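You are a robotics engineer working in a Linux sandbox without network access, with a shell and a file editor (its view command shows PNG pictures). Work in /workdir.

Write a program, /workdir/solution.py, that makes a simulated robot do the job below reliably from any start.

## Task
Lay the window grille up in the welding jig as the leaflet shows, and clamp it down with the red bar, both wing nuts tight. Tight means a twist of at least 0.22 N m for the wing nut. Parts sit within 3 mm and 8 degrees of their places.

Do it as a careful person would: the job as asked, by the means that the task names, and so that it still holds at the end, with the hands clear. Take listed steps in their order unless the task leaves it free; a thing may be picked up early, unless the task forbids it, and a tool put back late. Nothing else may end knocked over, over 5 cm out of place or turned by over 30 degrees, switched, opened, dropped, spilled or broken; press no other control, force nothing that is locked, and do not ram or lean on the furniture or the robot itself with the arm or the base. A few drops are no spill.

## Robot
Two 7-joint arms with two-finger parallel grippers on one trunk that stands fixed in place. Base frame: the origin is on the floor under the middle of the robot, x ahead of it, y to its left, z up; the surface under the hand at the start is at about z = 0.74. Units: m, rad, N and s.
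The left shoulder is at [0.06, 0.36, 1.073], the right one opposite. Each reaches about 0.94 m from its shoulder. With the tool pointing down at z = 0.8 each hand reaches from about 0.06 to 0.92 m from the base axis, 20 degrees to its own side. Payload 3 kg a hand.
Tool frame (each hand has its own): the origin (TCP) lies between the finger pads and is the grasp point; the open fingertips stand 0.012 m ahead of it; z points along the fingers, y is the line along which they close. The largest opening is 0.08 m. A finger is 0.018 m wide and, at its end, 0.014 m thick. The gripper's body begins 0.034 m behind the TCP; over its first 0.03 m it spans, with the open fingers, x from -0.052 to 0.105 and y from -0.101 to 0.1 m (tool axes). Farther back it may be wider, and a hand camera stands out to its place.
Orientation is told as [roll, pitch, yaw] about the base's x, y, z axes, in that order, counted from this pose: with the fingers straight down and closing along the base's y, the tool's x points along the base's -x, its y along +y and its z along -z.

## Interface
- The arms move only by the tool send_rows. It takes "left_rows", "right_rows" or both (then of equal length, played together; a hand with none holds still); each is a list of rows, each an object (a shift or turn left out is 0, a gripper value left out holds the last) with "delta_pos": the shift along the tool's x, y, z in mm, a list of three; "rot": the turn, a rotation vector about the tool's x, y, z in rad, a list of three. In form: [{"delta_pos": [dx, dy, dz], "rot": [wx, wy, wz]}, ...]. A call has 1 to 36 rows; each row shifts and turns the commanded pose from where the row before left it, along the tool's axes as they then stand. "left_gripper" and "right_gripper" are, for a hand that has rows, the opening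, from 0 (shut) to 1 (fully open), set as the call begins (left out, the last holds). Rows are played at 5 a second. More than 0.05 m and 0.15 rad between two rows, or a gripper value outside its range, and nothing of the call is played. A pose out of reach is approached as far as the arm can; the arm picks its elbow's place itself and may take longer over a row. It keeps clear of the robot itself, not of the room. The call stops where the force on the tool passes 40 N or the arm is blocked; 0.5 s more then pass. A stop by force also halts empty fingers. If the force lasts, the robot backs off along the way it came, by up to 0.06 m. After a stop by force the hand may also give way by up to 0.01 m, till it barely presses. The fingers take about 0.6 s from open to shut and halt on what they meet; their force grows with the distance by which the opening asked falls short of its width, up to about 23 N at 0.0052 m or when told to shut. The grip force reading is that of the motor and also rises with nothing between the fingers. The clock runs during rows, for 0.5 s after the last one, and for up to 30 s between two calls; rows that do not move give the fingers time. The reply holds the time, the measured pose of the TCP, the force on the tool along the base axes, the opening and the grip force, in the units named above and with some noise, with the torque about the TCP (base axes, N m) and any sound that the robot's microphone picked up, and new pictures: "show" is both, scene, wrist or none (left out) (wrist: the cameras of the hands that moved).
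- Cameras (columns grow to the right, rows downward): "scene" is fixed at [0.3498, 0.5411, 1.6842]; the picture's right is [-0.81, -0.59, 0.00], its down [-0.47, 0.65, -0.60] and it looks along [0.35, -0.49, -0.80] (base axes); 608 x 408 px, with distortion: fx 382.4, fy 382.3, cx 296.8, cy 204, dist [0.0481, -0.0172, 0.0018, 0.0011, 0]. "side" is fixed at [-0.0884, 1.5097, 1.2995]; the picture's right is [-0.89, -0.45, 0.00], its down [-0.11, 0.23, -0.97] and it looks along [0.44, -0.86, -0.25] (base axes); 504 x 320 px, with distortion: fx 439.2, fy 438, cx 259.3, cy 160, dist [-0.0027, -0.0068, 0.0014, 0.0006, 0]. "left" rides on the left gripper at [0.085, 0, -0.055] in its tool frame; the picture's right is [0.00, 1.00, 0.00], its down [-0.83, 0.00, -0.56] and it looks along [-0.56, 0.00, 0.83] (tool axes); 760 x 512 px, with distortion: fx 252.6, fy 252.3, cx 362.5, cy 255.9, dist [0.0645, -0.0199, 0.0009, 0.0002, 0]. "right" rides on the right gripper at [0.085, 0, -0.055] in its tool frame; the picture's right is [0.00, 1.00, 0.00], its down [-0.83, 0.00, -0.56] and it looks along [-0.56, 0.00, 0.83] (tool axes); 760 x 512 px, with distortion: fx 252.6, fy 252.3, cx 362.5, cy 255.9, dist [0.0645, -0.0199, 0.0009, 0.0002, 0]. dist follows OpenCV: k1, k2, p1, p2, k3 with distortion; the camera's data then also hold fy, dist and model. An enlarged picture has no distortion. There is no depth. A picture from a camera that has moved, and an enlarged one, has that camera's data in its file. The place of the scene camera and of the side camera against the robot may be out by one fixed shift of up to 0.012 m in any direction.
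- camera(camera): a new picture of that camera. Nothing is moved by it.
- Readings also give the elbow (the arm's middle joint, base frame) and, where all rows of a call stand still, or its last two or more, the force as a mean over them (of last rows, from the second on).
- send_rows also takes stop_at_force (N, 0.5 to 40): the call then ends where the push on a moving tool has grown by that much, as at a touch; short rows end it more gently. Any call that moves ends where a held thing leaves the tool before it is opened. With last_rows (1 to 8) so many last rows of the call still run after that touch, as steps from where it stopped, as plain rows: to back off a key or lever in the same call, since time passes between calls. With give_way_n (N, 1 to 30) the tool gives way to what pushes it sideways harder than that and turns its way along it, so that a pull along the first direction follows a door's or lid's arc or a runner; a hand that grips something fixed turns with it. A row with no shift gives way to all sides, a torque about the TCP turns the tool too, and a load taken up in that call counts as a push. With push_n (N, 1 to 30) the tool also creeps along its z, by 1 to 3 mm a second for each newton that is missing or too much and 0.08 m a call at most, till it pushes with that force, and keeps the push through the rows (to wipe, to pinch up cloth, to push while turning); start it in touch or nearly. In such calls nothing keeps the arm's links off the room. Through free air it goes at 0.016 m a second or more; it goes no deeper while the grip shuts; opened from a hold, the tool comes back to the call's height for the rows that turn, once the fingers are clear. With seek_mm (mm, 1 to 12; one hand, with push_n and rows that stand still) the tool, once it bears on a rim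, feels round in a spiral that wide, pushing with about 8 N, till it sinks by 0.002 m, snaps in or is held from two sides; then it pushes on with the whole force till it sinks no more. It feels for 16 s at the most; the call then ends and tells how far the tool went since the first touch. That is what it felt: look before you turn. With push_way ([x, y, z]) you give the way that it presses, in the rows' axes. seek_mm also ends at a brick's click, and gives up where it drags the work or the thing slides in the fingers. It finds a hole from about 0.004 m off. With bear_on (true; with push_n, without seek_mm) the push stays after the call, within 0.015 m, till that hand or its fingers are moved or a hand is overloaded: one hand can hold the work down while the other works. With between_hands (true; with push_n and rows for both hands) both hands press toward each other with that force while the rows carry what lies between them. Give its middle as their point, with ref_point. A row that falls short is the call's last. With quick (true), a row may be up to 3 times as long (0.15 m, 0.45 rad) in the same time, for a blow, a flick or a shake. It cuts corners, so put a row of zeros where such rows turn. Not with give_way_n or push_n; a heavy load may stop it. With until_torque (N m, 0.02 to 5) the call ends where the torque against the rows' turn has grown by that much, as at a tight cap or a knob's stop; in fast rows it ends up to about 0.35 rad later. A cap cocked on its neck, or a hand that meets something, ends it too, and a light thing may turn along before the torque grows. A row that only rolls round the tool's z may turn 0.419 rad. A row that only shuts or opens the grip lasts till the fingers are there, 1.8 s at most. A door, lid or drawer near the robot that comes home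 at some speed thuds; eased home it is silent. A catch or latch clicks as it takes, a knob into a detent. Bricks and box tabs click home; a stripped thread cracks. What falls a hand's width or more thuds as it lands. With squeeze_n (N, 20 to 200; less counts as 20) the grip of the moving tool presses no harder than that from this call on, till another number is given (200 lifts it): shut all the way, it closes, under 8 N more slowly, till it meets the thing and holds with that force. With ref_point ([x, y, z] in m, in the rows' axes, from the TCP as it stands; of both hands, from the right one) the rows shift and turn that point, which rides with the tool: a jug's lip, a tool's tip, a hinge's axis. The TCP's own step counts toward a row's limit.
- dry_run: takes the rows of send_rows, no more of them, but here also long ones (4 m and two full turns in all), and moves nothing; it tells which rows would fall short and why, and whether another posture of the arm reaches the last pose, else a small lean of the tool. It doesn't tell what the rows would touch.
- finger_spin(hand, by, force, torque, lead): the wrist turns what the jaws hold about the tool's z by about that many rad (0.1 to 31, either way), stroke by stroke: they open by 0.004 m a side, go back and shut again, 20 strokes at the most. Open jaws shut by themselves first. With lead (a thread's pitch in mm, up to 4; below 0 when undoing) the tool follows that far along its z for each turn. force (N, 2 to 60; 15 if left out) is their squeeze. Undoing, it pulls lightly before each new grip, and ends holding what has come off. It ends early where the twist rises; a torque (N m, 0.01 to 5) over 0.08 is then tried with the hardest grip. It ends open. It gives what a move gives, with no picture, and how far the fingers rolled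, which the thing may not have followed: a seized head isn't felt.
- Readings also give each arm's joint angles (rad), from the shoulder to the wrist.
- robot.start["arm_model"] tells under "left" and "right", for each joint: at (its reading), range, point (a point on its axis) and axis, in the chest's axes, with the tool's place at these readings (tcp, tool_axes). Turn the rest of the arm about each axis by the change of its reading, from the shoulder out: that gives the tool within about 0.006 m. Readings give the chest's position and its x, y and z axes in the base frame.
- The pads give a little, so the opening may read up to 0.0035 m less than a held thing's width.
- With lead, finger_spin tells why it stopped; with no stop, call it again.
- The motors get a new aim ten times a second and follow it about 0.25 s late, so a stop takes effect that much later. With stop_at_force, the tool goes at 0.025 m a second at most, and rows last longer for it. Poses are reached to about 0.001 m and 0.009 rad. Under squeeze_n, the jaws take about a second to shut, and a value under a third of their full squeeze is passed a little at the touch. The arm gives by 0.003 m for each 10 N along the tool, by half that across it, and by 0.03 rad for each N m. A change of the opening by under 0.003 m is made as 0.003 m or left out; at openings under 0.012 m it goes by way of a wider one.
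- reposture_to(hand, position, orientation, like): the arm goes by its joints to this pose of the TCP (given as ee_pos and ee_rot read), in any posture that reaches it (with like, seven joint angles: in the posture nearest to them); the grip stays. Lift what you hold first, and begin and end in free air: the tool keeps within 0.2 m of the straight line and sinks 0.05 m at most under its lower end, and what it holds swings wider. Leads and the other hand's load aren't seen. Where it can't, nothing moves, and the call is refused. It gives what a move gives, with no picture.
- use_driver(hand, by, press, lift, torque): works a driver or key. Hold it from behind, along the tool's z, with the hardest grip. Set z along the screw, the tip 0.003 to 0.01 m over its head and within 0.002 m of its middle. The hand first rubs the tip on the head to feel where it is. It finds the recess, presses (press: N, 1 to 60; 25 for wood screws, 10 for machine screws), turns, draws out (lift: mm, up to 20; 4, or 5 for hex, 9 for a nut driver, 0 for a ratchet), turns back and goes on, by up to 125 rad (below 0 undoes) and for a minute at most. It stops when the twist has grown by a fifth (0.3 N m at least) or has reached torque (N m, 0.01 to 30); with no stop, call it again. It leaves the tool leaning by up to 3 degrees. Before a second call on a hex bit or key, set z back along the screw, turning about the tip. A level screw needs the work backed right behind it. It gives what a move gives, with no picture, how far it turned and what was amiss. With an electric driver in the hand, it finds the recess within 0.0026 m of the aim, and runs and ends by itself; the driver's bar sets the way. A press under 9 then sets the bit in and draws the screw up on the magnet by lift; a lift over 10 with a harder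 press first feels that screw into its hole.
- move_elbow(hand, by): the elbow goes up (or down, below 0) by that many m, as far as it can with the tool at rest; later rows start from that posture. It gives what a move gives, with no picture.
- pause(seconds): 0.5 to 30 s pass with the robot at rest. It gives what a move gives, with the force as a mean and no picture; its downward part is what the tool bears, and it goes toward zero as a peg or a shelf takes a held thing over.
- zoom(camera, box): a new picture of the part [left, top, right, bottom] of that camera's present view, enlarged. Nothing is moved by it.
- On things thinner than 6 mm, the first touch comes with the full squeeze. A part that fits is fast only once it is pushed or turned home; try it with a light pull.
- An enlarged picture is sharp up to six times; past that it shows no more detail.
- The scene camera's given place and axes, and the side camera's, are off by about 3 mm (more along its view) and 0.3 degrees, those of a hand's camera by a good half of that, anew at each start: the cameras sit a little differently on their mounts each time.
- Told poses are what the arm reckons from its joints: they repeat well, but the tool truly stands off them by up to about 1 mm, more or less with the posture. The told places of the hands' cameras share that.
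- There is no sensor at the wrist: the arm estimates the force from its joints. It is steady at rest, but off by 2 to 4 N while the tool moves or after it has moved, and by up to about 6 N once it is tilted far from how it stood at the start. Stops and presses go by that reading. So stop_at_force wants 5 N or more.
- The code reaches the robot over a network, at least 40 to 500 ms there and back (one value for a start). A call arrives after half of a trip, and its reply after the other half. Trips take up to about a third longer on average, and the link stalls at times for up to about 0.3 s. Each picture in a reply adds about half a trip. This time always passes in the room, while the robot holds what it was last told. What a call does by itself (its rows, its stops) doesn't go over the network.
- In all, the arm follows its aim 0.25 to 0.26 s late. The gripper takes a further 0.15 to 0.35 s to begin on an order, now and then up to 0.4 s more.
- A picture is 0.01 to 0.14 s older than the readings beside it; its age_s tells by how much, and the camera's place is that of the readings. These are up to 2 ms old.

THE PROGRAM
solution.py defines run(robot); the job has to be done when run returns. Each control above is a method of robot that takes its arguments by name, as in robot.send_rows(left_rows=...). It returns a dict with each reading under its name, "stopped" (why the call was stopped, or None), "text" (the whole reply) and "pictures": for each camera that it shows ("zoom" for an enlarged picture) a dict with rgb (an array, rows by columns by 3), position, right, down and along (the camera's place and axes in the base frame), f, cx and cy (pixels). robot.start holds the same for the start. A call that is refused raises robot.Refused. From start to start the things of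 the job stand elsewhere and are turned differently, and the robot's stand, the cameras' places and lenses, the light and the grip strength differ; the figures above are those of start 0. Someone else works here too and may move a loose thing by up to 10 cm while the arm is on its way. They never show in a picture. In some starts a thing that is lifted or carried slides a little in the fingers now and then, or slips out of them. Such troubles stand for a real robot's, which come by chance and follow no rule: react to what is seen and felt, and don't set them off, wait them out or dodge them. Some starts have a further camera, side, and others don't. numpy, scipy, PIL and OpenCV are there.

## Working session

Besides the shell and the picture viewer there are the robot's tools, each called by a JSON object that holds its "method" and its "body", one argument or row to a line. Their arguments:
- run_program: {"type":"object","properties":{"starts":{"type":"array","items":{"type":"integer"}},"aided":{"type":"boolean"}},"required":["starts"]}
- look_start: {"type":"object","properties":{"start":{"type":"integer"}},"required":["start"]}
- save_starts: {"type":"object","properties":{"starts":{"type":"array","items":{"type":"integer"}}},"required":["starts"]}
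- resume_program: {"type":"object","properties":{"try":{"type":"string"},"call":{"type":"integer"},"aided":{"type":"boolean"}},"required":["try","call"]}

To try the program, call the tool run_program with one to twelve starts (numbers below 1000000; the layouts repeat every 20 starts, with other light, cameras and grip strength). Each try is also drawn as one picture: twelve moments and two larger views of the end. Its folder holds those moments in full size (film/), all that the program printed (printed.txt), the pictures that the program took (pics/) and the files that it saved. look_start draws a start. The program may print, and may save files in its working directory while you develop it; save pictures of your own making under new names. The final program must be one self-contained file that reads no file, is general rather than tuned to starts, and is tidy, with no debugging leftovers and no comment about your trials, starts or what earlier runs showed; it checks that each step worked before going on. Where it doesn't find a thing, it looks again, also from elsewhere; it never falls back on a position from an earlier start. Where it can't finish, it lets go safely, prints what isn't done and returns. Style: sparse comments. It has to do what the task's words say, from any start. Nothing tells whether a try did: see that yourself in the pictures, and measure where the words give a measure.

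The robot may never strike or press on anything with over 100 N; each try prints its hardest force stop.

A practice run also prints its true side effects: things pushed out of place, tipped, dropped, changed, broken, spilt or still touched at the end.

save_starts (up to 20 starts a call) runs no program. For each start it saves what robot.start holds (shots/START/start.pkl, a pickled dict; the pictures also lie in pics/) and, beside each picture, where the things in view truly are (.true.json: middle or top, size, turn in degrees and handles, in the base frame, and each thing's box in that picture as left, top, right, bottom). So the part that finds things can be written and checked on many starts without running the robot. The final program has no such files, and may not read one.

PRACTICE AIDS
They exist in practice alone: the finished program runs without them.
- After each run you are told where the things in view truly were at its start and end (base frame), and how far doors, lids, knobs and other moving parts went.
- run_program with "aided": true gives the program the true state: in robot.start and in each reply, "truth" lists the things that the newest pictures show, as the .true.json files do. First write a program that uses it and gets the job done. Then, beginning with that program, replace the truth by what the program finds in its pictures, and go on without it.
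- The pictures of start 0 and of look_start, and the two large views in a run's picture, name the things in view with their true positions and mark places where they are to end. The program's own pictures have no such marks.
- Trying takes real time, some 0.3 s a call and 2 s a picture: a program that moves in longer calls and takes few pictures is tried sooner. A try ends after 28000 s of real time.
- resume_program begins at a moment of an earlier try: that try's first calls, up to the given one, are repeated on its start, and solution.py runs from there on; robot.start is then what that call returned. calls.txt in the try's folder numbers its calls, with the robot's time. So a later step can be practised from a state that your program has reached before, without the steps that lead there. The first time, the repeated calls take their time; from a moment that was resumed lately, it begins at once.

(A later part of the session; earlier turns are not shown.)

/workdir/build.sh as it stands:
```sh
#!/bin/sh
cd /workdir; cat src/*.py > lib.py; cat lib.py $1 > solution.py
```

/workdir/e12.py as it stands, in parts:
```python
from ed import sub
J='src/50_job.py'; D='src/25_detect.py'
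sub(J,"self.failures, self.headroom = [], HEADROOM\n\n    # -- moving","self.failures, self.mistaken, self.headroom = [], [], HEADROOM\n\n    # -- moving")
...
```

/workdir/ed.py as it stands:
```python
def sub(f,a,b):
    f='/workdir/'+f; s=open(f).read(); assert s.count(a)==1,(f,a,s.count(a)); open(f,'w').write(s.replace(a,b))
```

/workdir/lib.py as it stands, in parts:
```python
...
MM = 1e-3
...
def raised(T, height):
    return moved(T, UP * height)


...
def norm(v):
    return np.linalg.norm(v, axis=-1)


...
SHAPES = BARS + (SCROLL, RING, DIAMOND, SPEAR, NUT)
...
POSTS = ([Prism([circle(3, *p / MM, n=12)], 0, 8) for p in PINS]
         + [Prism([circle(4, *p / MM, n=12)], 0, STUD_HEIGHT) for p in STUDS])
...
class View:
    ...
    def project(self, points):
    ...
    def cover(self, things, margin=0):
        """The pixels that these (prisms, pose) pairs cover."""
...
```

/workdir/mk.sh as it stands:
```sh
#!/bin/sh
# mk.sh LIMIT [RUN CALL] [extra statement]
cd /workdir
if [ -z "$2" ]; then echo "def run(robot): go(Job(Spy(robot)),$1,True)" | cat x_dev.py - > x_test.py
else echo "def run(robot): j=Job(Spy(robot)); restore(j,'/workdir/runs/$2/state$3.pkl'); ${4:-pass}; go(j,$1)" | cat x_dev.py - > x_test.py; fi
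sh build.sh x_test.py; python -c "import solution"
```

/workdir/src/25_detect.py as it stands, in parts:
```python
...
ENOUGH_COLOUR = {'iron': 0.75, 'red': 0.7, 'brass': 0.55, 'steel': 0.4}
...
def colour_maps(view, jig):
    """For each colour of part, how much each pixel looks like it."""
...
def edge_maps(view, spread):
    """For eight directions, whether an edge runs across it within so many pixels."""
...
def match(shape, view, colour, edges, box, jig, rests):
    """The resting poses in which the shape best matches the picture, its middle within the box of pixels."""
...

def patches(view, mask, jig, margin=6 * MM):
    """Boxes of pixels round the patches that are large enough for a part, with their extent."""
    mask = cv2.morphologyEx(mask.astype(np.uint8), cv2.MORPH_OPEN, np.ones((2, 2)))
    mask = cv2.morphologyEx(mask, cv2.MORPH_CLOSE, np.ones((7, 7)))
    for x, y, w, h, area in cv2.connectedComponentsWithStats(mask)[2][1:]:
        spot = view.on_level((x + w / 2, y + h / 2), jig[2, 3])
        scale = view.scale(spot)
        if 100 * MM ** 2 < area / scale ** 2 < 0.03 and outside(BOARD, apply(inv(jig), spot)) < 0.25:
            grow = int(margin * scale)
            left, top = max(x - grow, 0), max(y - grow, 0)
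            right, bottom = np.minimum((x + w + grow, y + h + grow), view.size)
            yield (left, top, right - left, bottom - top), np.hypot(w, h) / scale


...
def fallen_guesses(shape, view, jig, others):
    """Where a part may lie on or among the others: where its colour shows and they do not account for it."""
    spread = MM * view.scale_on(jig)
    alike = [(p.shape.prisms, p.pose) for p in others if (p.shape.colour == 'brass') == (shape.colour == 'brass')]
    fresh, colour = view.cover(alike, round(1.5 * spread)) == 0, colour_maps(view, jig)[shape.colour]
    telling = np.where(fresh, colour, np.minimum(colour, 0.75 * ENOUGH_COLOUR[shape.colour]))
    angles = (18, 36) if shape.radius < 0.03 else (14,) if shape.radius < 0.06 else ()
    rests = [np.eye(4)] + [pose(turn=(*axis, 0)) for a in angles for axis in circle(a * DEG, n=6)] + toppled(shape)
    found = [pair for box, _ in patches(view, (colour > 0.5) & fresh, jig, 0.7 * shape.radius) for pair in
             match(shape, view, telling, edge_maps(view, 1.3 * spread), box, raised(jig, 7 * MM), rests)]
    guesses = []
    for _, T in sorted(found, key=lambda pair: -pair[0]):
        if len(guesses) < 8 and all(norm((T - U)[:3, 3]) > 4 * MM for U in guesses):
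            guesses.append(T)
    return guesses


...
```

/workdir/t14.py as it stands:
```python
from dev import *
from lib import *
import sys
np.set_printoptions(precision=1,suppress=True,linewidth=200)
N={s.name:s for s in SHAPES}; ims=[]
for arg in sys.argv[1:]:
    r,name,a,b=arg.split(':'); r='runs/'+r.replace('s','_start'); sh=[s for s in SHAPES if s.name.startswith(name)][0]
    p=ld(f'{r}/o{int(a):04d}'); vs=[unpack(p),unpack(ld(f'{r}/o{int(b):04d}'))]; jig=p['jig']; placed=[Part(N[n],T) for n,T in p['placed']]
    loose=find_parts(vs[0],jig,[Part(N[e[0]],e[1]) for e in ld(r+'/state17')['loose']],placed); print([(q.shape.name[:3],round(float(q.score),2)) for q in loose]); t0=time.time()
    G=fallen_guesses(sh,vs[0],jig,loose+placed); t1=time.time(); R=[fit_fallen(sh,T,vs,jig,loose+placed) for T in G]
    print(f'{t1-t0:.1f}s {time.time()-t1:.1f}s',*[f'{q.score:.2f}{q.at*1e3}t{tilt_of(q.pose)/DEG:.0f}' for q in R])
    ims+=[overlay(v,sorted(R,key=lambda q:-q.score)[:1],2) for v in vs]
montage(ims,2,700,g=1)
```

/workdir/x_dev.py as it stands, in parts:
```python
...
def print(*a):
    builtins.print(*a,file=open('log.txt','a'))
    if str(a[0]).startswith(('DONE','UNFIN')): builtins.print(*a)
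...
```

View /workdir/v/a.png

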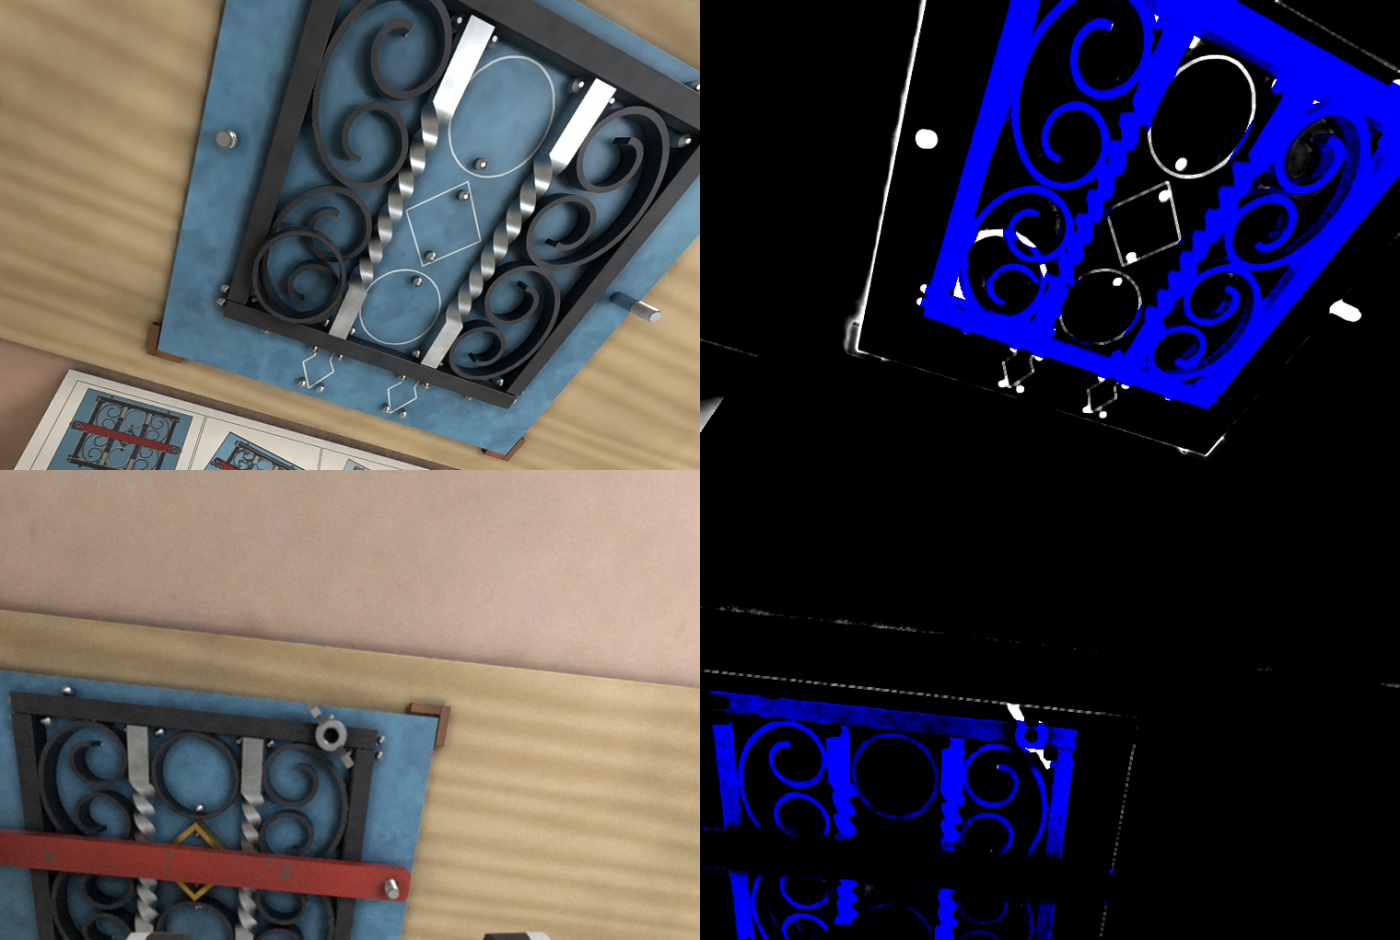

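```bash
cd /workdir; export OMP_NUM_THREADS=1 OPENBLAS_NUM_THREADS=1; cat > e13.py <<'EOF'
from ed import sub
J='src/50_job.py'; D='src/25_detect.py'
sub(D,"def patches(view, mask, jig, margin=6 * MM):","def patches(view, mask, jig, margin=6 * MM, least=100 * MM ** 2):")
sub(D,"if 100 * MM ** 2 < area / scale ** 2 < 0.03","if least < area / scale ** 2 < 0.03")
sub(D,"np.minimum(colour, 0.75 * ENOUGH_COLOUR[shape.colour]))","np.minimum(colour, 0.82 * ENOUGH_COLOUR[shape.colour]))")
sub(D,"""    found = [pair for box, _ in patches(view, (colour > 0.5) & fresh, jig, 0.7 * shape.radius) for pair in
             match(shape, view, telling, edge_maps(view, 1.3 * spread), box, raised(jig, 7 * MM), rests)]
    guesses = []
    for _, T in sorted(found, key=lambda pair: -pair[0]):
        if len(guesses) < 8 and all(norm((T - U)[:3, 3]) > 4 * MM for U in guesses):
            guesses.append(T)
    return guesses""","""    odd = cv2.morphologyEx(np.uint8((colour > 0.5) & fresh), cv2.MORPH_OPEN, np.ones((round(1.6 * spread),) * 2))
    found = [pair for box, _ in patches(view, odd, jig, shape.radius, 20 * MM ** 2) for pair in
             match(shape, view, telling, edge_maps(view, 1.3 * spread), box, raised(jig, 7 * MM), rests)]
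    guesses, known = [], [p.pose for p in others if p.shape is shape]
    for _, T in sorted(found, key=lambda pair: -pair[0]):
        if all(norm(view.project(T[:3, 3]) - view.project(U[:3, 3])) > 4 * spread for U in guesses + known):
            guesses.append(T)
    return guesses[:12]""")
sub(D,"""    fresh, colour = view.cover(alike, round(1.5 * spread)) == 0, colour_maps(view, jig)[shape.colour]""","""    fresh, colour = view.cover(alike + [(POSTS, jig)], round(1.5 * spread)) == 0, colour_maps(view, jig)[shape.colour]""")
EOF
python e13.py && sh build.sh && python t14.py 030s103:ring:291:303 031s112:ring:382:385 031s112:ring:440:442 031s112:wing:718:720
```

```text
[('dia', 0.61)]
2.6s 6.6s 0.90[659.1 -89.5 772.6]t1 0.00[664.  -95.4 772. ]t18 0.47[640.1 -74.8 769.5]t38 0.53[648.3  39.  781.8]t26 0.00[647.4 -76.  766.9]t32 0.49[639.4  26.  764.5]t32 0.00[647.7  42.3 776.4]t25 0.53[642.6 -87.1 791. ]t46 0.00[652.3  26.  765.9]t31 0.48[646.2 -96.6 772. ]t36 0.00[693.4 -80.8 763.4]t19 0.40[636.3  45.3 768.5]t27
[]
2.7s 2.9s 0.73[762.8 -94.2 773.9]t12 0.00[766.9 -98.8 766.8]t8 0.56[759.3 -95.6 770.6]t24 0.57[651.  -21.4 757.6]t9 0.43[648.5   9.9 788.2]t10
[('dia', 0.94), ('spe', 0.94), ('win', 0.85)]
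4.7s 4.3s 0.79[757.2 -94.3 776.2]t0 0.64[757.9 -92.5 776.4]t4 0.54[757.3 -90.4 773.1]t11 0.00[727.1 -92.4 765.8]t10 0.48[631.2  43.8 775.6]t15 0.00[636.2 -90.6 767.6]t15 0.00[ 699.2 -109.2  779.2]t46 0.00[640.1 -98.1 770.9]t23
[]
0.6s 5.4s 0.60[617.5  58.9 773.7]t173 0.00[618.1  63.6 763.6]t37 0.49[620.   68.6 773. ]t42 0.00[629.3  74.7 759.2]t49 0.49[630.3  61.6 769.4]t21 0.00[606.4  42.  759.5]t12 0.00[625.7  67.6 766.3]t41 0.00[629.1  54.6 758.6]t9 0.46[601.5  53.3 750.9]t21 0.50[602.4  39.9 759.2]t12
```

View /workdir/v/a.png

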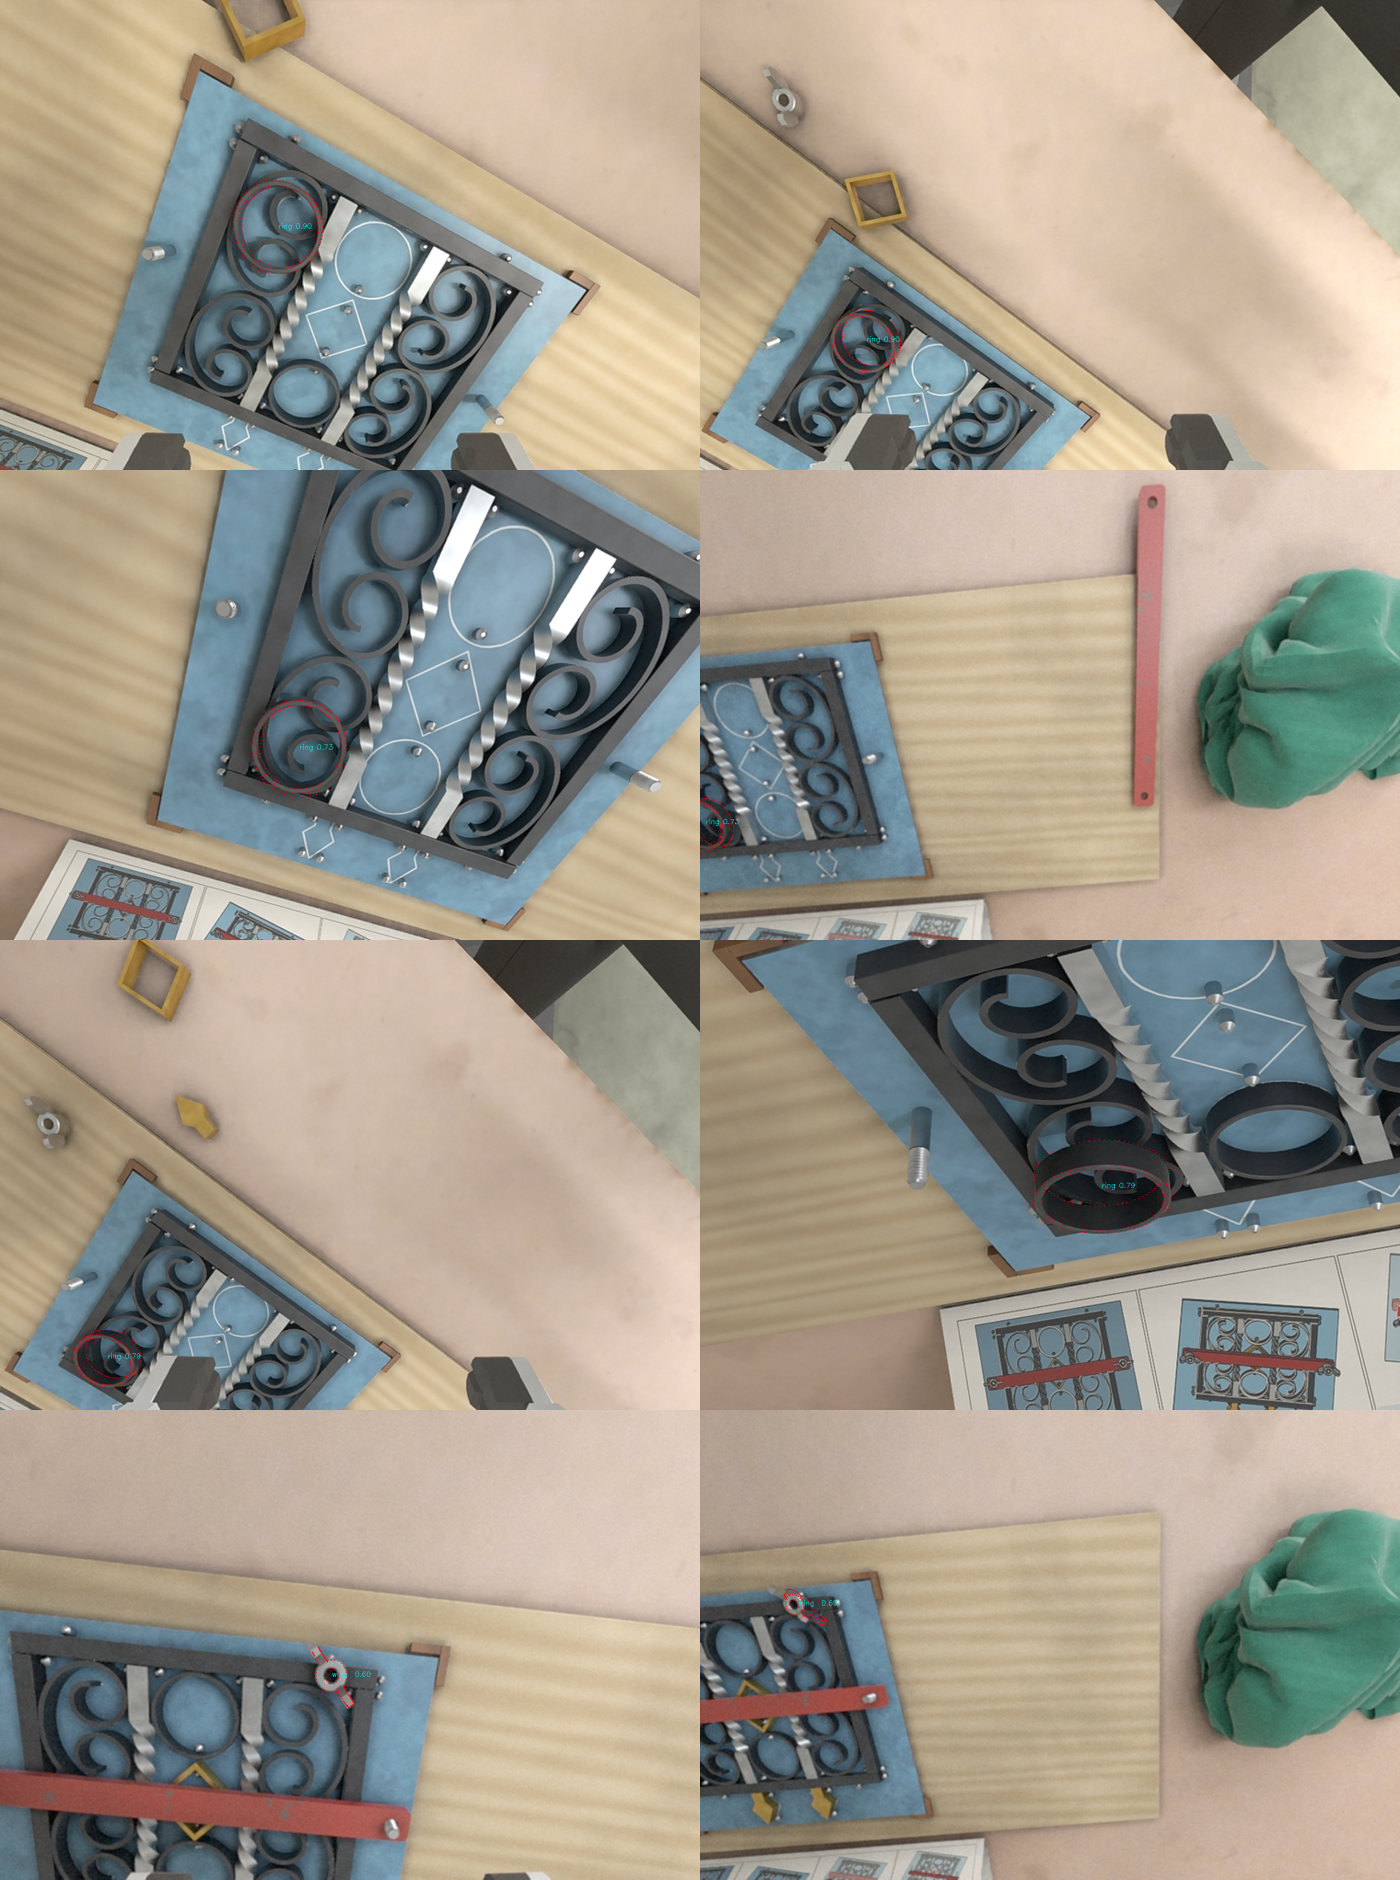

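```bash
cd /workdir; export OMP_NUM_THREADS=1 OPENBLAS_NUM_THREADS=1; cat > e14.py <<'EOF'
from ed import sub
D='src/25_detect.py'
sub(D,"""        if all(norm(view.project(T[:3, 3]) - view.project(U[:3, 3])) > 4 * spread for U in guesses + known):""","""        if all(norm(view.project(T[:3, 3]) - view.project(U[:3, 3])) > 4 * spread or T[:3, 2] @ U[:3, 2] < 0.5
               for U in guesses + known):""")
EOF
python e14.py && sh build.sh && python t14.py 031s112:wing:718:720; sh mk.sh 40
```

```text
[]
0.6s 7.6s 0.60[617.5  58.9 773.7]t173 0.78[616.9  58.5 774.4]t1 0.00[618.1  63.6 763.6]t37 0.49[620.   68.6 773. ]t42 0.00[629.3  74.7 759.2]t49 0.49[630.3  61.6 769.4]t21 0.00[606.4  42.  759.5]t12 0.00[625.7  67.6 766.3]t41 0.00[629.1  54.6 758.6]t9 0.49[632.7  62.9 785.8]t176 0.46[601.5  53.3 750.9]t21 0.50[602.4  39.9 759.2]t12
```

{"method": "run_program", "body": {
  "starts": [120,121,122,126,127,129]
}}

```text
start 120: the program ran to its end; ended at 1259 s after 459 calls; force stops 0; side effects: none; picture: runs/032_start120/film.png
truly, at the start (base frame, m): long rail middle [0.725, 0.301, 0.756], turned -90.0 degrees; long rail middle [0.725, 0.337, 0.756], turned -90.0 degrees; plain bar middle [0.725, 0.229, 0.756], turned -90.0 degrees; plain bar middle [0.725, 0.265, 0.756], turned -90.0 degrees; twisted bar middle [0.725, 0.157, 0.756], turned -90.0 degrees; twisted bar middle [0.725, 0.193, 0.756], turned -90.0 degrees; iron scroll middle [0.823, -0.235, 0.756], turned -90.0 degrees; iron scroll middle [0.823, -0.321, 0.756], turned -90.0 degrees; iron scroll middle [0.883, -0.419, 0.756], turned -45.0 degrees; iron scroll middle [0.709, -0.235, 0.756], turned -90.0 degrees; iron ring middle [0.723, -0.321, 0.756], turned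 -90.0 degrees; iron ring middle [0.758, -0.434, 0.756], turned -13.0 degrees; brass diamond middle [0.609, -0.235, 0.756], turned -90.0 degrees; brass spear tip middle [0.431, -0.252, 0.746], turned -68.0 degrees; brass spear tip middle [0.524, -0.202, 0.746], turned -38.0 degrees; clamp bar middle [0.727, 0.392, 0.754], turned 83.0 degrees
truly, at the end (base frame, m): long rail middle [0.797, -0.026, 0.762], turned 180.0 degrees; long rail middle [0.616, -0.025, 0.762], turned 180.0 degrees; plain bar middle [0.707, 0.079, 0.762], turned -90.0 degrees; plain bar middle [0.707, -0.129, 0.762], turned -90.0 degrees; twisted bar middle [0.707, 0.01, 0.762], turned -90.0 degrees; twisted bar middle [0.707, -0.06, 0.762], turned -90.0 degrees; iron scroll middle [0.749, 0.044, 0.762], turned -90.0 degrees; iron scroll middle [0.748, -0.095, 0.762], turned 90.0 degrees; iron scroll middle [0.665, 0.045, 0.762], turned -90.0 degrees; iron scroll middle [0.664, -0.095, 0.762], turned 90.0 degrees; iron ring middle [0.763, -0.025, 0.762], turned -135.0 degrees; iron ring middle [0.65, -0.026, 0.762], turned -45.0 degrees; brass diamond middle [0.707, -0.025, 0.762], turned -90.0 degrees; brass spear tip middle [0.823, 0.01, 0.762], turned -90.0 degrees; brass spear tip middle [0.824, -0.06, 0.762], turned -90.0 degrees; clamp bar middle [0.707, -0.025, 0.772], turned 0.0 degrees
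DONE 459 mishaps 2 elbow 0.205 cpu 84

start 121: the program ran to its end; ended at 1298 s after 480 calls; force stops 0; side effects: none; picture: runs/032_start121/film.png
truly, at the start (base frame, m): long rail middle [0.675, 0.401, 0.756], turned -90.0 degrees; long rail middle [0.675, 0.437, 0.756], turned -90.0 degrees; plain bar middle [0.675, 0.329, 0.756], turned -90.0 degrees; plain bar middle [0.675, 0.365, 0.756], turned -90.0 degrees; twisted bar middle [0.675, 0.257, 0.756], turned -90.0 degrees; twisted bar middle [0.675, 0.293, 0.756], turned -90.0 degrees; iron scroll middle [0.773, -0.135, 0.756], turned -90.0 degrees; iron scroll middle [0.773, -0.221, 0.756], turned -90.0 degrees; iron scroll middle [0.754, -0.331, 0.756], turned -163.0 degrees; iron scroll middle [0.659, -0.135, 0.756], turned -90.0 degrees; iron ring middle [0.673, -0.221, 0.756], turned -90.0 degrees; iron ring middle [0.673, -0.307, 0.756], turned -90.0 degrees; brass diamond middle [0.527, -0.12, 0.756], turned 11.0 degrees; brass spear tip middle [0.567, -0.329, 0.756], turned -112.0 degrees; brass spear tip middle [0.421, -0.255, 0.746], turned -20.0 degrees; clamp bar middle [0.675, 0.477, 0.754], turned -90.0 degrees
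truly, at the end (base frame, m): long rail middle [0.747, 0.075, 0.762], turned 180.0 degrees; long rail middle [0.565, 0.075, 0.762], turned 180.0 degrees; plain bar middle [0.656, 0.179, 0.762], turned -90.0 degrees; plain bar middle [0.656, -0.029, 0.762], turned -90.0 degrees; twisted bar middle [0.656, 0.11, 0.762], turned -90.0 degrees; twisted bar middle [0.657, 0.04, 0.762], turned -90.0 degrees; iron scroll middle [0.698, 0.144, 0.762], turned -90.0 degrees; iron scroll middle [0.699, 0.006, 0.762], turned 90.0 degrees; iron scroll middle [0.613, 0.006, 0.762], turned 90.0 degrees; iron scroll middle [0.614, 0.144, 0.762], turned -90.0 degrees; iron ring middle [0.599, 0.076, 0.762], turned -143.0 degrees; iron ring middle [0.713, 0.075, 0.762], turned -132.0 degrees; brass diamond middle [0.656, 0.075, 0.762], turned 88.0 degrees; brass spear tip middle [0.774, 0.04, 0.762], turned -90.0 degrees; brass spear tip middle [0.773, 0.109, 0.762], turned -91.0 degrees; clamp bar middle [0.656, 0.075, 0.772], turned 180.0 degrees
DONE 480 mishaps 4 elbow 0.140 cpu 90

start 122: the program did not end by itself; ended at 532 s after 231 calls; force stops 0; side effects: none; picture: runs/032_start122/film.png
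truly, at the start (base frame, m): long rail middle [0.674, 0.431, 0.746], turned -89.0 degrees; long rail middle [0.687, 0.318, 0.756], turned -89.0 degrees; plain bar middle [0.725, 0.229, 0.756], turned -90.0 degrees; plain bar middle [0.725, 0.265, 0.756], turned -90.0 degrees; twisted bar middle [0.725, 0.157, 0.756], turned -90.0 degrees; twisted bar middle [0.725, 0.193, 0.756], turned -90.0 degrees; iron scroll middle [0.823, -0.235, 0.756], turned -90.0 degrees; iron scroll middle [0.889, -0.33, 0.755], turned 29.0 degrees; iron scroll middle [0.811, -0.442, 0.756], turned 15.0 degrees; iron scroll middle [0.709, -0.235, 0.756], turned -90.0 degrees; iron ring middle [0.703, -0.329, 0.756], turned 85.0 degrees; iron ring middle [0.723, -0.407, 0.756], turned -90.0 degrees; brass diamond middle [0.529, -0.153, 0.746], turned -16.0 degrees; brass spear tip middle [0.483, -0.353, 0.746], turned -150.0 degrees; brass spear tip middle [0.44, -0.156, 0.746], turned -19.0 degrees; clamp bar middle [0.725, 0.377, 0.754], turned -90.0 degrees
truly, at the end (base frame, m): long rail middle [0.616, -0.024, 0.762], turned -180.0 degrees; long rail middle [0.798, -0.025, 0.762], turned 180.0 degrees; plain bar middle [0.706, -0.129, 0.762], turned -90.0 degrees; plain bar middle [0.706, 0.079, 0.762], turned -90.0 degrees; twisted bar middle [0.707, 0.01, 0.762], turned -90.0 degrees; twisted bar middle [0.707, -0.059, 0.762], turned -90.0 degrees; iron scroll middle [0.749, 0.044, 0.762], turned -90.0 degrees; iron scroll middle [0.665, 0.044, 0.762], turned -90.0 degrees; iron scroll middle [0.749, -0.094, 0.762], turned 90.0 degrees; iron scroll middle [0.664, -0.095, 0.762], turned 90.0 degrees; iron ring middle [0.703, -0.329, 0.756], turned 85.0 degrees; iron ring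 middle [0.723, -0.407, 0.756], turned -90.0 degrees; brass diamond middle [0.529, -0.153, 0.746], turned -16.0 degrees; brass spear tip middle [0.483, -0.353, 0.746], turned -150.0 degrees; brass spear tip middle [0.44, -0.156, 0.746], turned -19.0 degrees; clamp bar middle [0.725, 0.377, 0.754], turned -90.0 degrees

start 126: the program ran to its end; ended at 1546 s after 553 calls; force stops 0; side effects: none; picture: runs/032_start126/film.png
truly, at the start (base frame, m): long rail middle [0.775, 0.351, 0.756], turned -90.0 degrees; long rail middle [0.775, 0.387, 0.756], turned -90.0 degrees; plain bar middle [0.775, 0.279, 0.756], turned -90.0 degrees; plain bar middle [0.775, 0.315, 0.756], turned -90.0 degrees; twisted bar middle [0.775, 0.207, 0.756], turned -90.0 degrees; twisted bar middle [0.775, 0.243, 0.756], turned -90.0 degrees; iron scroll middle [0.873, -0.185, 0.756], turned -90.0 degrees; iron scroll middle [0.901, -0.273, 0.756], turned 66.0 degrees; iron scroll middle [0.87, -0.415, 0.754], turned 174.0 degrees; iron scroll middle [0.744, -0.182, 0.756], turned 180.0 degrees; iron ring middle [0.773, -0.271, 0.756], turned -90.0 degrees; iron ring middle [0.74, -0.415, 0.753], turned 167.0 degrees; brass diamond middle [0.547, -0.401, 0.746], turned 30.0 degrees; brass spear tip middle [0.479, -0.284, 0.746], turned -57.0 degrees; brass spear tip middle [0.603, -0.261, 0.751], turned -8.0 degrees; clamp bar middle [0.775, 0.427, 0.754], turned -90.0 degrees
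truly, at the end (base frame, m): long rail middle [0.847, 0.025, 0.762], turned -180.0 degrees; long rail middle [0.666, 0.026, 0.762], turned 180.0 degrees; plain bar middle [0.756, 0.129, 0.762], turned -90.0 degrees; plain bar middle [0.756, -0.079, 0.762], turned -90.0 degrees; twisted bar middle [0.757, 0.06, 0.762], turned -90.0 degrees; twisted bar middle [0.757, -0.01, 0.762], turned -90.0 degrees; iron scroll middle [0.713, -0.044, 0.762], turned 90.0 degrees; iron scroll middle [0.798, 0.095, 0.762], turned -90.0 degrees; iron scroll middle [0.714, 0.095, 0.762], turned -90.0 degrees; iron scroll middle [0.799, -0.044, 0.762], turned 90.0 degrees; iron ring middle [0.813, 0.024, 0.762], turned -157.0 degrees; iron ring middle [0.7, 0.025, 0.762], turned 68.0 degrees; brass diamond middle [0.756, 0.025, 0.762], turned 0.0 degrees; brass spear tip middle [0.874, -0.009, 0.762], turned -89.0 degrees; brass spear tip middle [0.874, 0.06, 0.762], turned -91.0 degrees; clamp bar middle [0.756, 0.025, 0.772], turned -180.0 degrees
DONE 553 mishaps 5 elbow 0.155 cpu 121

start 127: the program ran to its end; ended at 1297 s after 463 calls; force stops 0; side effects: none; picture: runs/032_start127/film.png
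truly, at the start (base frame, m): long rail middle [0.725, 0.301, 0.756], turned -90.0 degrees; long rail middle [0.725, 0.337, 0.756], turned -90.0 degrees; plain bar middle [0.725, 0.229, 0.756], turned -90.0 degrees; plain bar middle [0.725, 0.265, 0.756], turned -90.0 degrees; twisted bar middle [0.725, 0.157, 0.756], turned -90.0 degrees; twisted bar middle [0.725, 0.193, 0.756], turned -90.0 degrees; iron scroll middle [0.823, -0.235, 0.756], turned -90.0 degrees; iron scroll middle [0.894, -0.343, 0.754], turned -65.0 degrees; iron scroll middle [0.891, -0.467, 0.753], turned -4.0 degrees; iron scroll middle [0.709, -0.235, 0.756], turned -90.0 degrees; iron ring middle [0.723, -0.321, 0.756], turned -90.0 degrees; iron ring middle [0.723, -0.407, 0.756], turned -90.0 degrees; brass diamond middle [0.609, -0.235, 0.756], turned -90.0 degrees; brass spear tip middle [0.447, -0.254, 0.746], turned 111.0 degrees; brass spear tip middle [0.601, -0.406, 0.756], turned -24.0 degrees; clamp bar middle [0.646, 0.423, 0.744], turned 91.0 degrees
truly, at the end (base frame, m): long rail middle [0.616, -0.025, 0.762], turned 180.0 degrees; long rail middle [0.797, -0.025, 0.762], turned -180.0 degrees; plain bar middle [0.706, -0.129, 0.762], turned -90.0 degrees; plain bar middle [0.706, 0.079, 0.762], turned -90.0 degrees; twisted bar middle [0.707, 0.01, 0.762], turned -90.0 degrees; twisted bar middle [0.707, -0.06, 0.762], turned -90.0 degrees; iron scroll middle [0.665, -0.095, 0.762], turned 90.0 degrees; iron scroll middle [0.749, 0.045, 0.762], turned -90.0 degrees; iron scroll middle [0.665, 0.044, 0.762], turned -90.0 degrees; iron scroll middle [0.749, -0.094, 0.762], turned 90.0 degrees; iron ring middle [0.65, -0.025, 0.762], turned -122.0 degrees; iron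 ring middle [0.763, -0.025, 0.762], turned -138.0 degrees; brass diamond middle [0.707, -0.025, 0.762], turned -90.0 degrees; brass spear tip middle [0.825, 0.01, 0.762], turned -90.0 degrees; brass spear tip middle [0.824, -0.06, 0.762], turned -90.0 degrees; clamp bar middle [0.707, -0.025, 0.772], turned 0.0 degrees
DONE 463 mishaps 1 elbow 0.201 cpu 88

start 129: the program ran to its end; ended at 1640 s after 574 calls; force stops 1, the hardest at 40 N; side effects: none; picture: runs/032_start129/film.png
truly, at the start (base frame, m): long rail middle [0.746, 0.294, 0.756], turned 95.0 degrees; long rail middle [0.775, 0.337, 0.756], turned -90.0 degrees; plain bar middle [0.775, 0.229, 0.756], turned -90.0 degrees; plain bar middle [0.8, 0.419, 0.746], turned -90.0 degrees; twisted bar middle [0.775, 0.157, 0.756], turned -90.0 degrees; twisted bar middle [0.775, 0.193, 0.756], turned -90.0 degrees; iron scroll middle [0.873, -0.235, 0.756], turned -90.0 degrees; iron scroll middle [0.912, -0.342, 0.756], turned 128.0 degrees; iron scroll middle [0.907, -0.462, 0.754], turned 4.0 degrees; iron scroll middle [0.759, -0.235, 0.756], turned -90.0 degrees; iron ring middle [0.773, -0.321, 0.756], turned -90.0 degrees; iron ring middle [0.806, -0.444, 0.756], turned 15.0 degrees; brass diamond middle [0.551, -0.151, 0.746], turned -112.0 degrees; brass spear tip middle [0.606, -0.376, 0.751], turned -16.0 degrees; brass spear tip middle [0.569, -0.238, 0.746], turned 114.0 degrees; clamp bar middle [0.775, 0.377, 0.754], turned -90.0 degrees
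truly, at the end (base frame, m): long rail middle [0.666, -0.024, 0.762], turned 0.0 degrees; long rail middle [0.847, -0.025, 0.762], turned 180.0 degrees; plain bar middle [0.755, -0.129, 0.762], turned 90.0 degrees; plain bar middle [0.756, 0.079, 0.762], turned -90.0 degrees; twisted bar middle [0.757, 0.01, 0.762], turned -90.0 degrees; twisted bar middle [0.756, -0.059, 0.762], turned 90.0 degrees; iron scroll middle [0.713, -0.095, 0.762], turned 87.0 degrees; iron scroll middle [0.798, 0.044, 0.762], turned -90.0 degrees; iron scroll middle [0.714, 0.045, 0.762], turned -91.0 degrees; iron scroll middle [0.798, -0.095, 0.762], turned 89.0 degrees; iron ring middle [0.813, -0.024, 0.762], turned -132.0 degrees; iron ring middle [0.7, -0.024, 0.762], turned -18.0 degrees; brass diamond middle [0.757, -0.024, 0.762], turned -90.0 degrees; brass spear tip middle [0.875, 0.009, 0.762], turned -91.0 degrees; brass spear tip middle [0.874, -0.06, 0.762], turned -90.0 degrees; clamp bar middle [0.756, -0.024, 0.772], turned 180.0 degrees
DONE 574 mishaps 5 elbow 0.173 cpu 112
```

```bash
cd /workdir; cd runs/032_start122; ls | grep -v "^o0" | head -40; tail -12 log.txt; tail -3 full.txt; cat printed.txt | tail; tail -4 calls.txt | cut -c1-300; du -sh . pics; ls pics | wc -l; cd ../030_start110; tail -5 log.txt; tail -3 calls.txt | cut -c1-300; du -sh .
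```

```text
calls.txt
film
film.png
full.txt
log.txt
pics
printed.txt
solution.py
state115.pkl
state132.pkl
state151.pkl
state17.pkl
state171.pkl
state199.pkl
state34.pkl
state64.pkl
state81.pkl
state98.pkl
  #199 pick r c3.5 at[ 890.7 -328.1  753.4] t14 g0/0/16 o19 tcp14 p-32 roll7 sl241 to [489.1  -3.1]
  #202 again 0.93 [-0.8 -0.2 -1.7][-0.8  0.7 -0.5] 
  #205 grip 9.9
  #212 reposture [ 1.3  0.5 -0.6  2.2 -0.5  0.6  2. ]
  #214 observe cl90 sc91 ri95 ri92 di97 sp97 sp83 wi82 wi83
  #214 pick l c0.8 at[487.6   0.2 744.4] t0 g0/0/16 o19 tcp8 p0 roll0 sl114 to [664.4  45.8]
  #217 again 0.98 [-0.6 -1.   0.7][-0.  -0.  -0.1] 
  #220 grip 15.6
  #223 track 0.96 [-0.  -0.4  0.6][-0.2 -0.  -0. ]
  #225 track 0.95 [-0.  0.  0.][-0.  -0.   0.1]
  #227 lower True [ 0.2 -0.1  0.2][-0.1 -0.  -0.2] F[-1.4 -0.1 -0.5] w15.6 partz 6.2
  #231 track 0.96 [0.4 0.2 0. ][-0.  -0.  -0.3]
228 send_rows l 525.5 [0.6648, 0.0361, 0.7688] [-0.002, 0.002, -1.574] [-2.1, -0.1, -0.5] [0.0, -0.2, -0.15] 0.0207 [0.047, 0.946, 0.524, 1.58, -0.611, 0.787, -0.742] [0.3561, 0.3051, 1.2] None
229 send_rows l 527.9 [0.6645, 0.0366, 0.8088] [-0.002, 0.002, -1.574] [-1.9, -0.8, -0.3] [-0.01, -0.25, -0.24] 0.0207 [0.023, 0.869, 0.557, 1.609, -0.578, 0.834, -0.757] [0.3461, 0.3102, 1.223] None
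230 send_rows l 531.7 [0.6377, 0.0708, 0.9291] [0.004, -0.266, -0.787] [-1.3, 0.4, -0.6] [0.03, -0.13, -0.26] 0.0798 [-0.124, 0.443, 0.59, 2.032, -0.297, 0.503, -0.154] [0.262, 0.3389, 1.3291] None
228 525.5 s send_rows
229 527.9 s send_rows
230 531.7 s send_rows
231 531.8 s zoom
118M	.
122
  #144 lower True [ 0.2  0.3 -0. ][ 0.1  0.1 -0.2] F[-1.2  1.4  0.8] w11.5 partz 6.0
  #148 track 0.85 [-0.   0.2 -0. ][ 0.  -0.  -0.3]
  #148 track 0.79 [-0.5 -1.2 -4.5][38.1  0.1 -0.1]
  #148 inspect 0.6 0.86 [ 0.   0.2 -0. ][ 0.  -0.  -0.3] 
#148 == 3 plain bar cpu152
149 457.3 s send_rows
150 460.4 s send_rows
151 460.6 s zoom
96M	.
```

```bash
cd /workdir; for r in runs/032_start*; do echo $r $(grep -o "mem[0-9]*" $r/log.txt | tr -d 'mem' | tr '\n' ' '); done; cat runs/032_start122/printed.txt | head; python - <<'EOF'
from lib import *
for s in SHAPES: print(s.name,len(s.corners),len(s.points),len(s.skin),len(s.body),len(s.prisms))
EOF
cat src/20_vision.py
```

```text
runs/032_start120 415 415 424 433 458 478 500 776 794 813 844 844 844 844 844 844 844 844
runs/032_start121 415 415 415 441 463 479 497 768 792 816 825 825 825 825 825 825 825 825
runs/032_start122 420 420 435 467 478 500 515 792 816 816
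runs/032_start126 420 420 420 442 463 487 498 781 799 837 856 856 856 856 856 856 856 856
runs/032_start127 420 420 420 458 476 508 517 785 803 837 861 861 861 861 861 861 861 861
runs/032_start129 420 426 444 471 491 502 523 789 813 847 862 862 862 862 862 862 862 862
clamp bar 216 404 9676 12825 1
long rail 8 224 5816 8176 1
plain bar 8 204 4520 6272 1
twisted bar 24 166 4884 7040 3
scroll 440 500 6380 2200 1
ring 192 330 3314 945 1
diamond 16 268 2496 832 1
spear tip 14 145 1284 1728 1
wing nut 220 252 1858 720 3


# ---------------------------------------------------------------- vision

class View:
    """A picture with its camera; mount corrects the camera's told pose."""

    def __init__(self, picture, mount=np.eye(4)):
        self.rgb = np.ascontiguousarray(picture['rgb'], np.float32)
        axes = np.c_[picture['right'], picture['down'], picture['along']]
        self.pose = pose(picture['position'], Rotation.from_matrix(axes).as_rotvec()) @ mount
        self.focal = np.array([picture['f'], picture.get('fy', picture['f'])])
        self.centre = np.array([picture['cx'], picture['cy']]) - 0.5
        self.dist = picture.get('dist')
        self.size = np.array(self.rgb.shape[1::-1])
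        self.log = np.log(cv2.GaussianBlur(self.rgb, (0, 0), 0.8) + 20)
        self.slope = [cv2.Sobel(self.log, -1, i, 1 - i, scale=1 / 8) for i in (1, 0)]
        self.hidden, self.screens = self.blank(), []

    @property
    def eye(self):
        return self.pose[:3, 3]

    def blank(self):
        return np.zeros(self.rgb.shape[:2], np.uint8)

    def discount_glare(self):
        """Takes the edges in linear light, where bright metal does not look wider than it is."""
        light = np.exp(2 * self.log)
        around = cv2.GaussianBlur(light, (0, 0), 3)
        self.slope = [cv2.Sobel(light, -1, i, 1 - i, scale=1 / 16) / around for i in (1, 0)]

    def project(self, points):
        q = (np.asarray(points) - self.eye) @ self.pose[:3, :3]
        p = np.clip(q[..., :2] / np.maximum(q[..., 2:], 5 * MM), -20, 20)
        if self.dist is not None:
            k1, k2, p1, p2, k3 = self.dist
            r2 = np.minimum((p ** 2).sum(-1, keepdims=True), 4)
            p = p * (1 + k1 * r2 + k2 * r2 ** 2 + k3 * r2 ** 3 + 2 * (p @ [p2, p1])[..., None]) + r2 * [p2, p1]
        return p * self.focal + self.centre

    def on_level(self, pixels, z):
        p = (np.asarray(pixels) - self.centre) / self.focal
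        ray = p @ self.pose[:3, :2].T + self.pose[:3, 2]
        return self.eye + ray * (z - self.eye[2]) / np.minimum(ray[..., 2:], -1e-3)

    def scale(self, point):
        """Pixels per metre."""
        return self.focal[0] / np.maximum((point - self.eye) @ self.pose[:3, 2], 0.02)

    def scale_on(self, level):
        return self.scale(self.on_level(self.size / 2, level[2, 3]))

    def shows(self, pixels, hidden=None):
        inside = ((pixels > 3) & (pixels < self.size - 4)).all(-1)
        cell = np.where(inside[..., None], pixels + 0.5, 0).astype(int)
        return inside & ((self.hidden if hidden is None else hidden)[cell[..., 1], cell[..., 0]] == 0)

    def cover(self, things, margin=0):
        """The pixels that these (prisms, pose) pairs cover."""
        mask = self.blank()
        for prisms, T in things:
            for prism in prisms:
                low, high = ([np.round(self.project(apply(T, rim)) * 4).astype(np.int32) for rim in prism.rims(z)]
                             for z in (prism.z0, prism.z1))
                for cap in (low, high):
                    cv2.fillPoly(mask, cap, 1, shift=2)
                for a, b in zip(low, high):
                    for quad in np.stack([a, b, np.roll(b, 1, 0), np.roll(a, 1, 0)], 1):
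                        cv2.fillConvexPoly(mask, quad, 1, shift=2)
        return cv2.dilate(mask, np.ones((2 * margin + 1,) * 2, np.uint8))


def sample(image, pixels):
    """The image's values at an (n, m, 2) array of pixels."""
    return cv2.remap(image, np.ascontiguousarray(pixels, np.float32), None, cv2.INTER_LINEAR)


Lines = collections.namedtuple('Lines', 'chosen pixels normal scale reach offset strength')


def find_lines(marks, T, view, hidden, span):
    """Looks across each visible mark for its line in the picture."""
    world = apply(T, marks.points)
    keep = marks.seen_from(apply(inv(T), view.eye)) & view.shows(view.project(world), hidden)
    for part in view.screens:
        keep[keep] = ~part.shape.hides(apply(inv(part.pose), world[keep]), apply(inv(part.pose), view.eye))
    if keep.sum() < 3:
        return None
    points, world, ridge = marks.points[keep], world[keep], marks.ridge[keep]
    pixels = view.project(world)
    tangent = unit(view.project(apply(T, points + marks.tangents[keep] * 0.1 * MM)) - pixels)
    normal = tangent @ [[0, 1], [-1, 0]]
    scale = view.scale(world)
    reach = np.maximum(span * scale, 2.0)
    steps = np.linspace(-1, 1, 2 * int(np.clip(reach.max(), 5, 30)) + 1)
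    probe = pixels[:, None] + normal[:, None] * (reach[:, None] * steps)[..., None]
    probes = [probe + (tangent * k * np.maximum(0.4 * MM * scale, 0.7)[:, None])[:, None] for k in (-1, 0, 1)]
    gx, gy = (sum(sample(g, p) for p in probes) / 3 for g in view.slope)
    nx, ny = normal.T[:, :, None, None]
    response = norm(gx * nx + gy * ny) - norm(gy * nx - gx * ny)
    if ridge.any():
        side = (normal * np.maximum(0.7 * MM * scale, 1.5)[:, None])[:, None]
        red = np.ascontiguousarray(view.log[..., 0])
        left, middle, right = (sum(sample(red, p + k * side) for p in probes) / 3 for k in (-1, 0, 1))
        response = np.where(ridge[:, None], (middle - (left + right) / 2 - 0.4 * np.abs(left - right)) / 4, response)
    a, b, c = response[:, :-2], response[:, 1:-1], response[:, 2:]
    peaks = (b >= a) & (b > c) & (b > 0.014)
    best = np.where(peaks, np.sqrt(np.abs(b)) * np.exp(-1.2 * steps[1:-1] ** 2), 0).argmax(1)
    rows = np.arange(len(best))
    a, b, c = a[rows, best], b[rows, best], c[rows, best]
    offset = (steps[best + 1] + (steps[1] - steps[0]) * (a - c) / np.minimum(2 * (a - 2 * b + c), -1e-9)) * reach
    found = peaks[rows, best]
    offset = np.where(found, offset, reach)
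    return Lines(keep, pixels + normal * offset[:, None], normal, scale, reach, offset, found * np.clip(b / 0.04, 0, 1))


@dataclass
class Fit:
    pose: np.ndarray
    score: float
    count: int


def fit(marks, T, views, sigma, spans=(2.5, 1.2, 0.7), hidden=None, prior=None):
    """Fits a pose to the lines in the views.

    sigma tells how far it may stray from the prior: mm along and degrees about the base's axes.
    The score is the share of the visible marks that lie on a line.
    """
    prior = T if prior is None else prior
    hidden = hidden or [view.hidden for view in views]
    stiffness = np.diag(1 / (np.array(sigma) * np.repeat([MM, DEG], 3)) ** 2)
    for span in spans:
        seen = [(view, find_lines(marks, T, view, mask, span * MM)) for view, mask in zip(views, hidden)]
        for slack in (1.0, 0.6, 0.35, 0.25):
            A = stiffness.copy()
            b = stiffness @ np.r_[prior[:3, 3] - T[:3, 3], turn_between(T, prior)]
            for view, lines in seen:
                if lines is None:
                    continue
                chosen, target, normal, scale, reach, _, strength = lines
                world = apply(T, marks.points[chosen])
                pixels = view.project(world)
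                miss = ((target - pixels) * normal).sum(1)
                nudged = view.project(world[:, None] + np.eye(3) * 0.1 * MM) - pixels[:, None]
                J = (nudged * normal[:, None]).sum(2) / (0.1 * MM)
                J = np.c_[J, np.cross(world - T[:3, 3], J)]
                weight = strength / (1 + (miss / (slack * reach)) ** 2) ** 2 / (1.5 ** 2 + (0.3 * MM * scale) ** 2)
                A += (J.T * weight) @ J
                b += (J.T * weight) @ miss
            step = np.linalg.solve(A, b)
            T = moved(T, step[:3], step[3:])
    hits, due, count = 0.0, 1e-6, 0
    for view, mask in zip(views, hidden):
        lines = find_lines(marks, T, view, mask, 0.6 * MM)
        if lines is not None:
            hit = (np.abs(lines.offset) < 0.6 * lines.reach) * np.minimum(2 * lines.strength, 1)
            outline = marks.outline_from(apply(inv(T), view.eye))[lines.chosen]
            hits, due, count = hits + hit.sum(), due + np.where(outline, 1, 0.3 + 0.7 * hit).sum(), count + len(hit)
    return Fit(T, hits / due, count)
```

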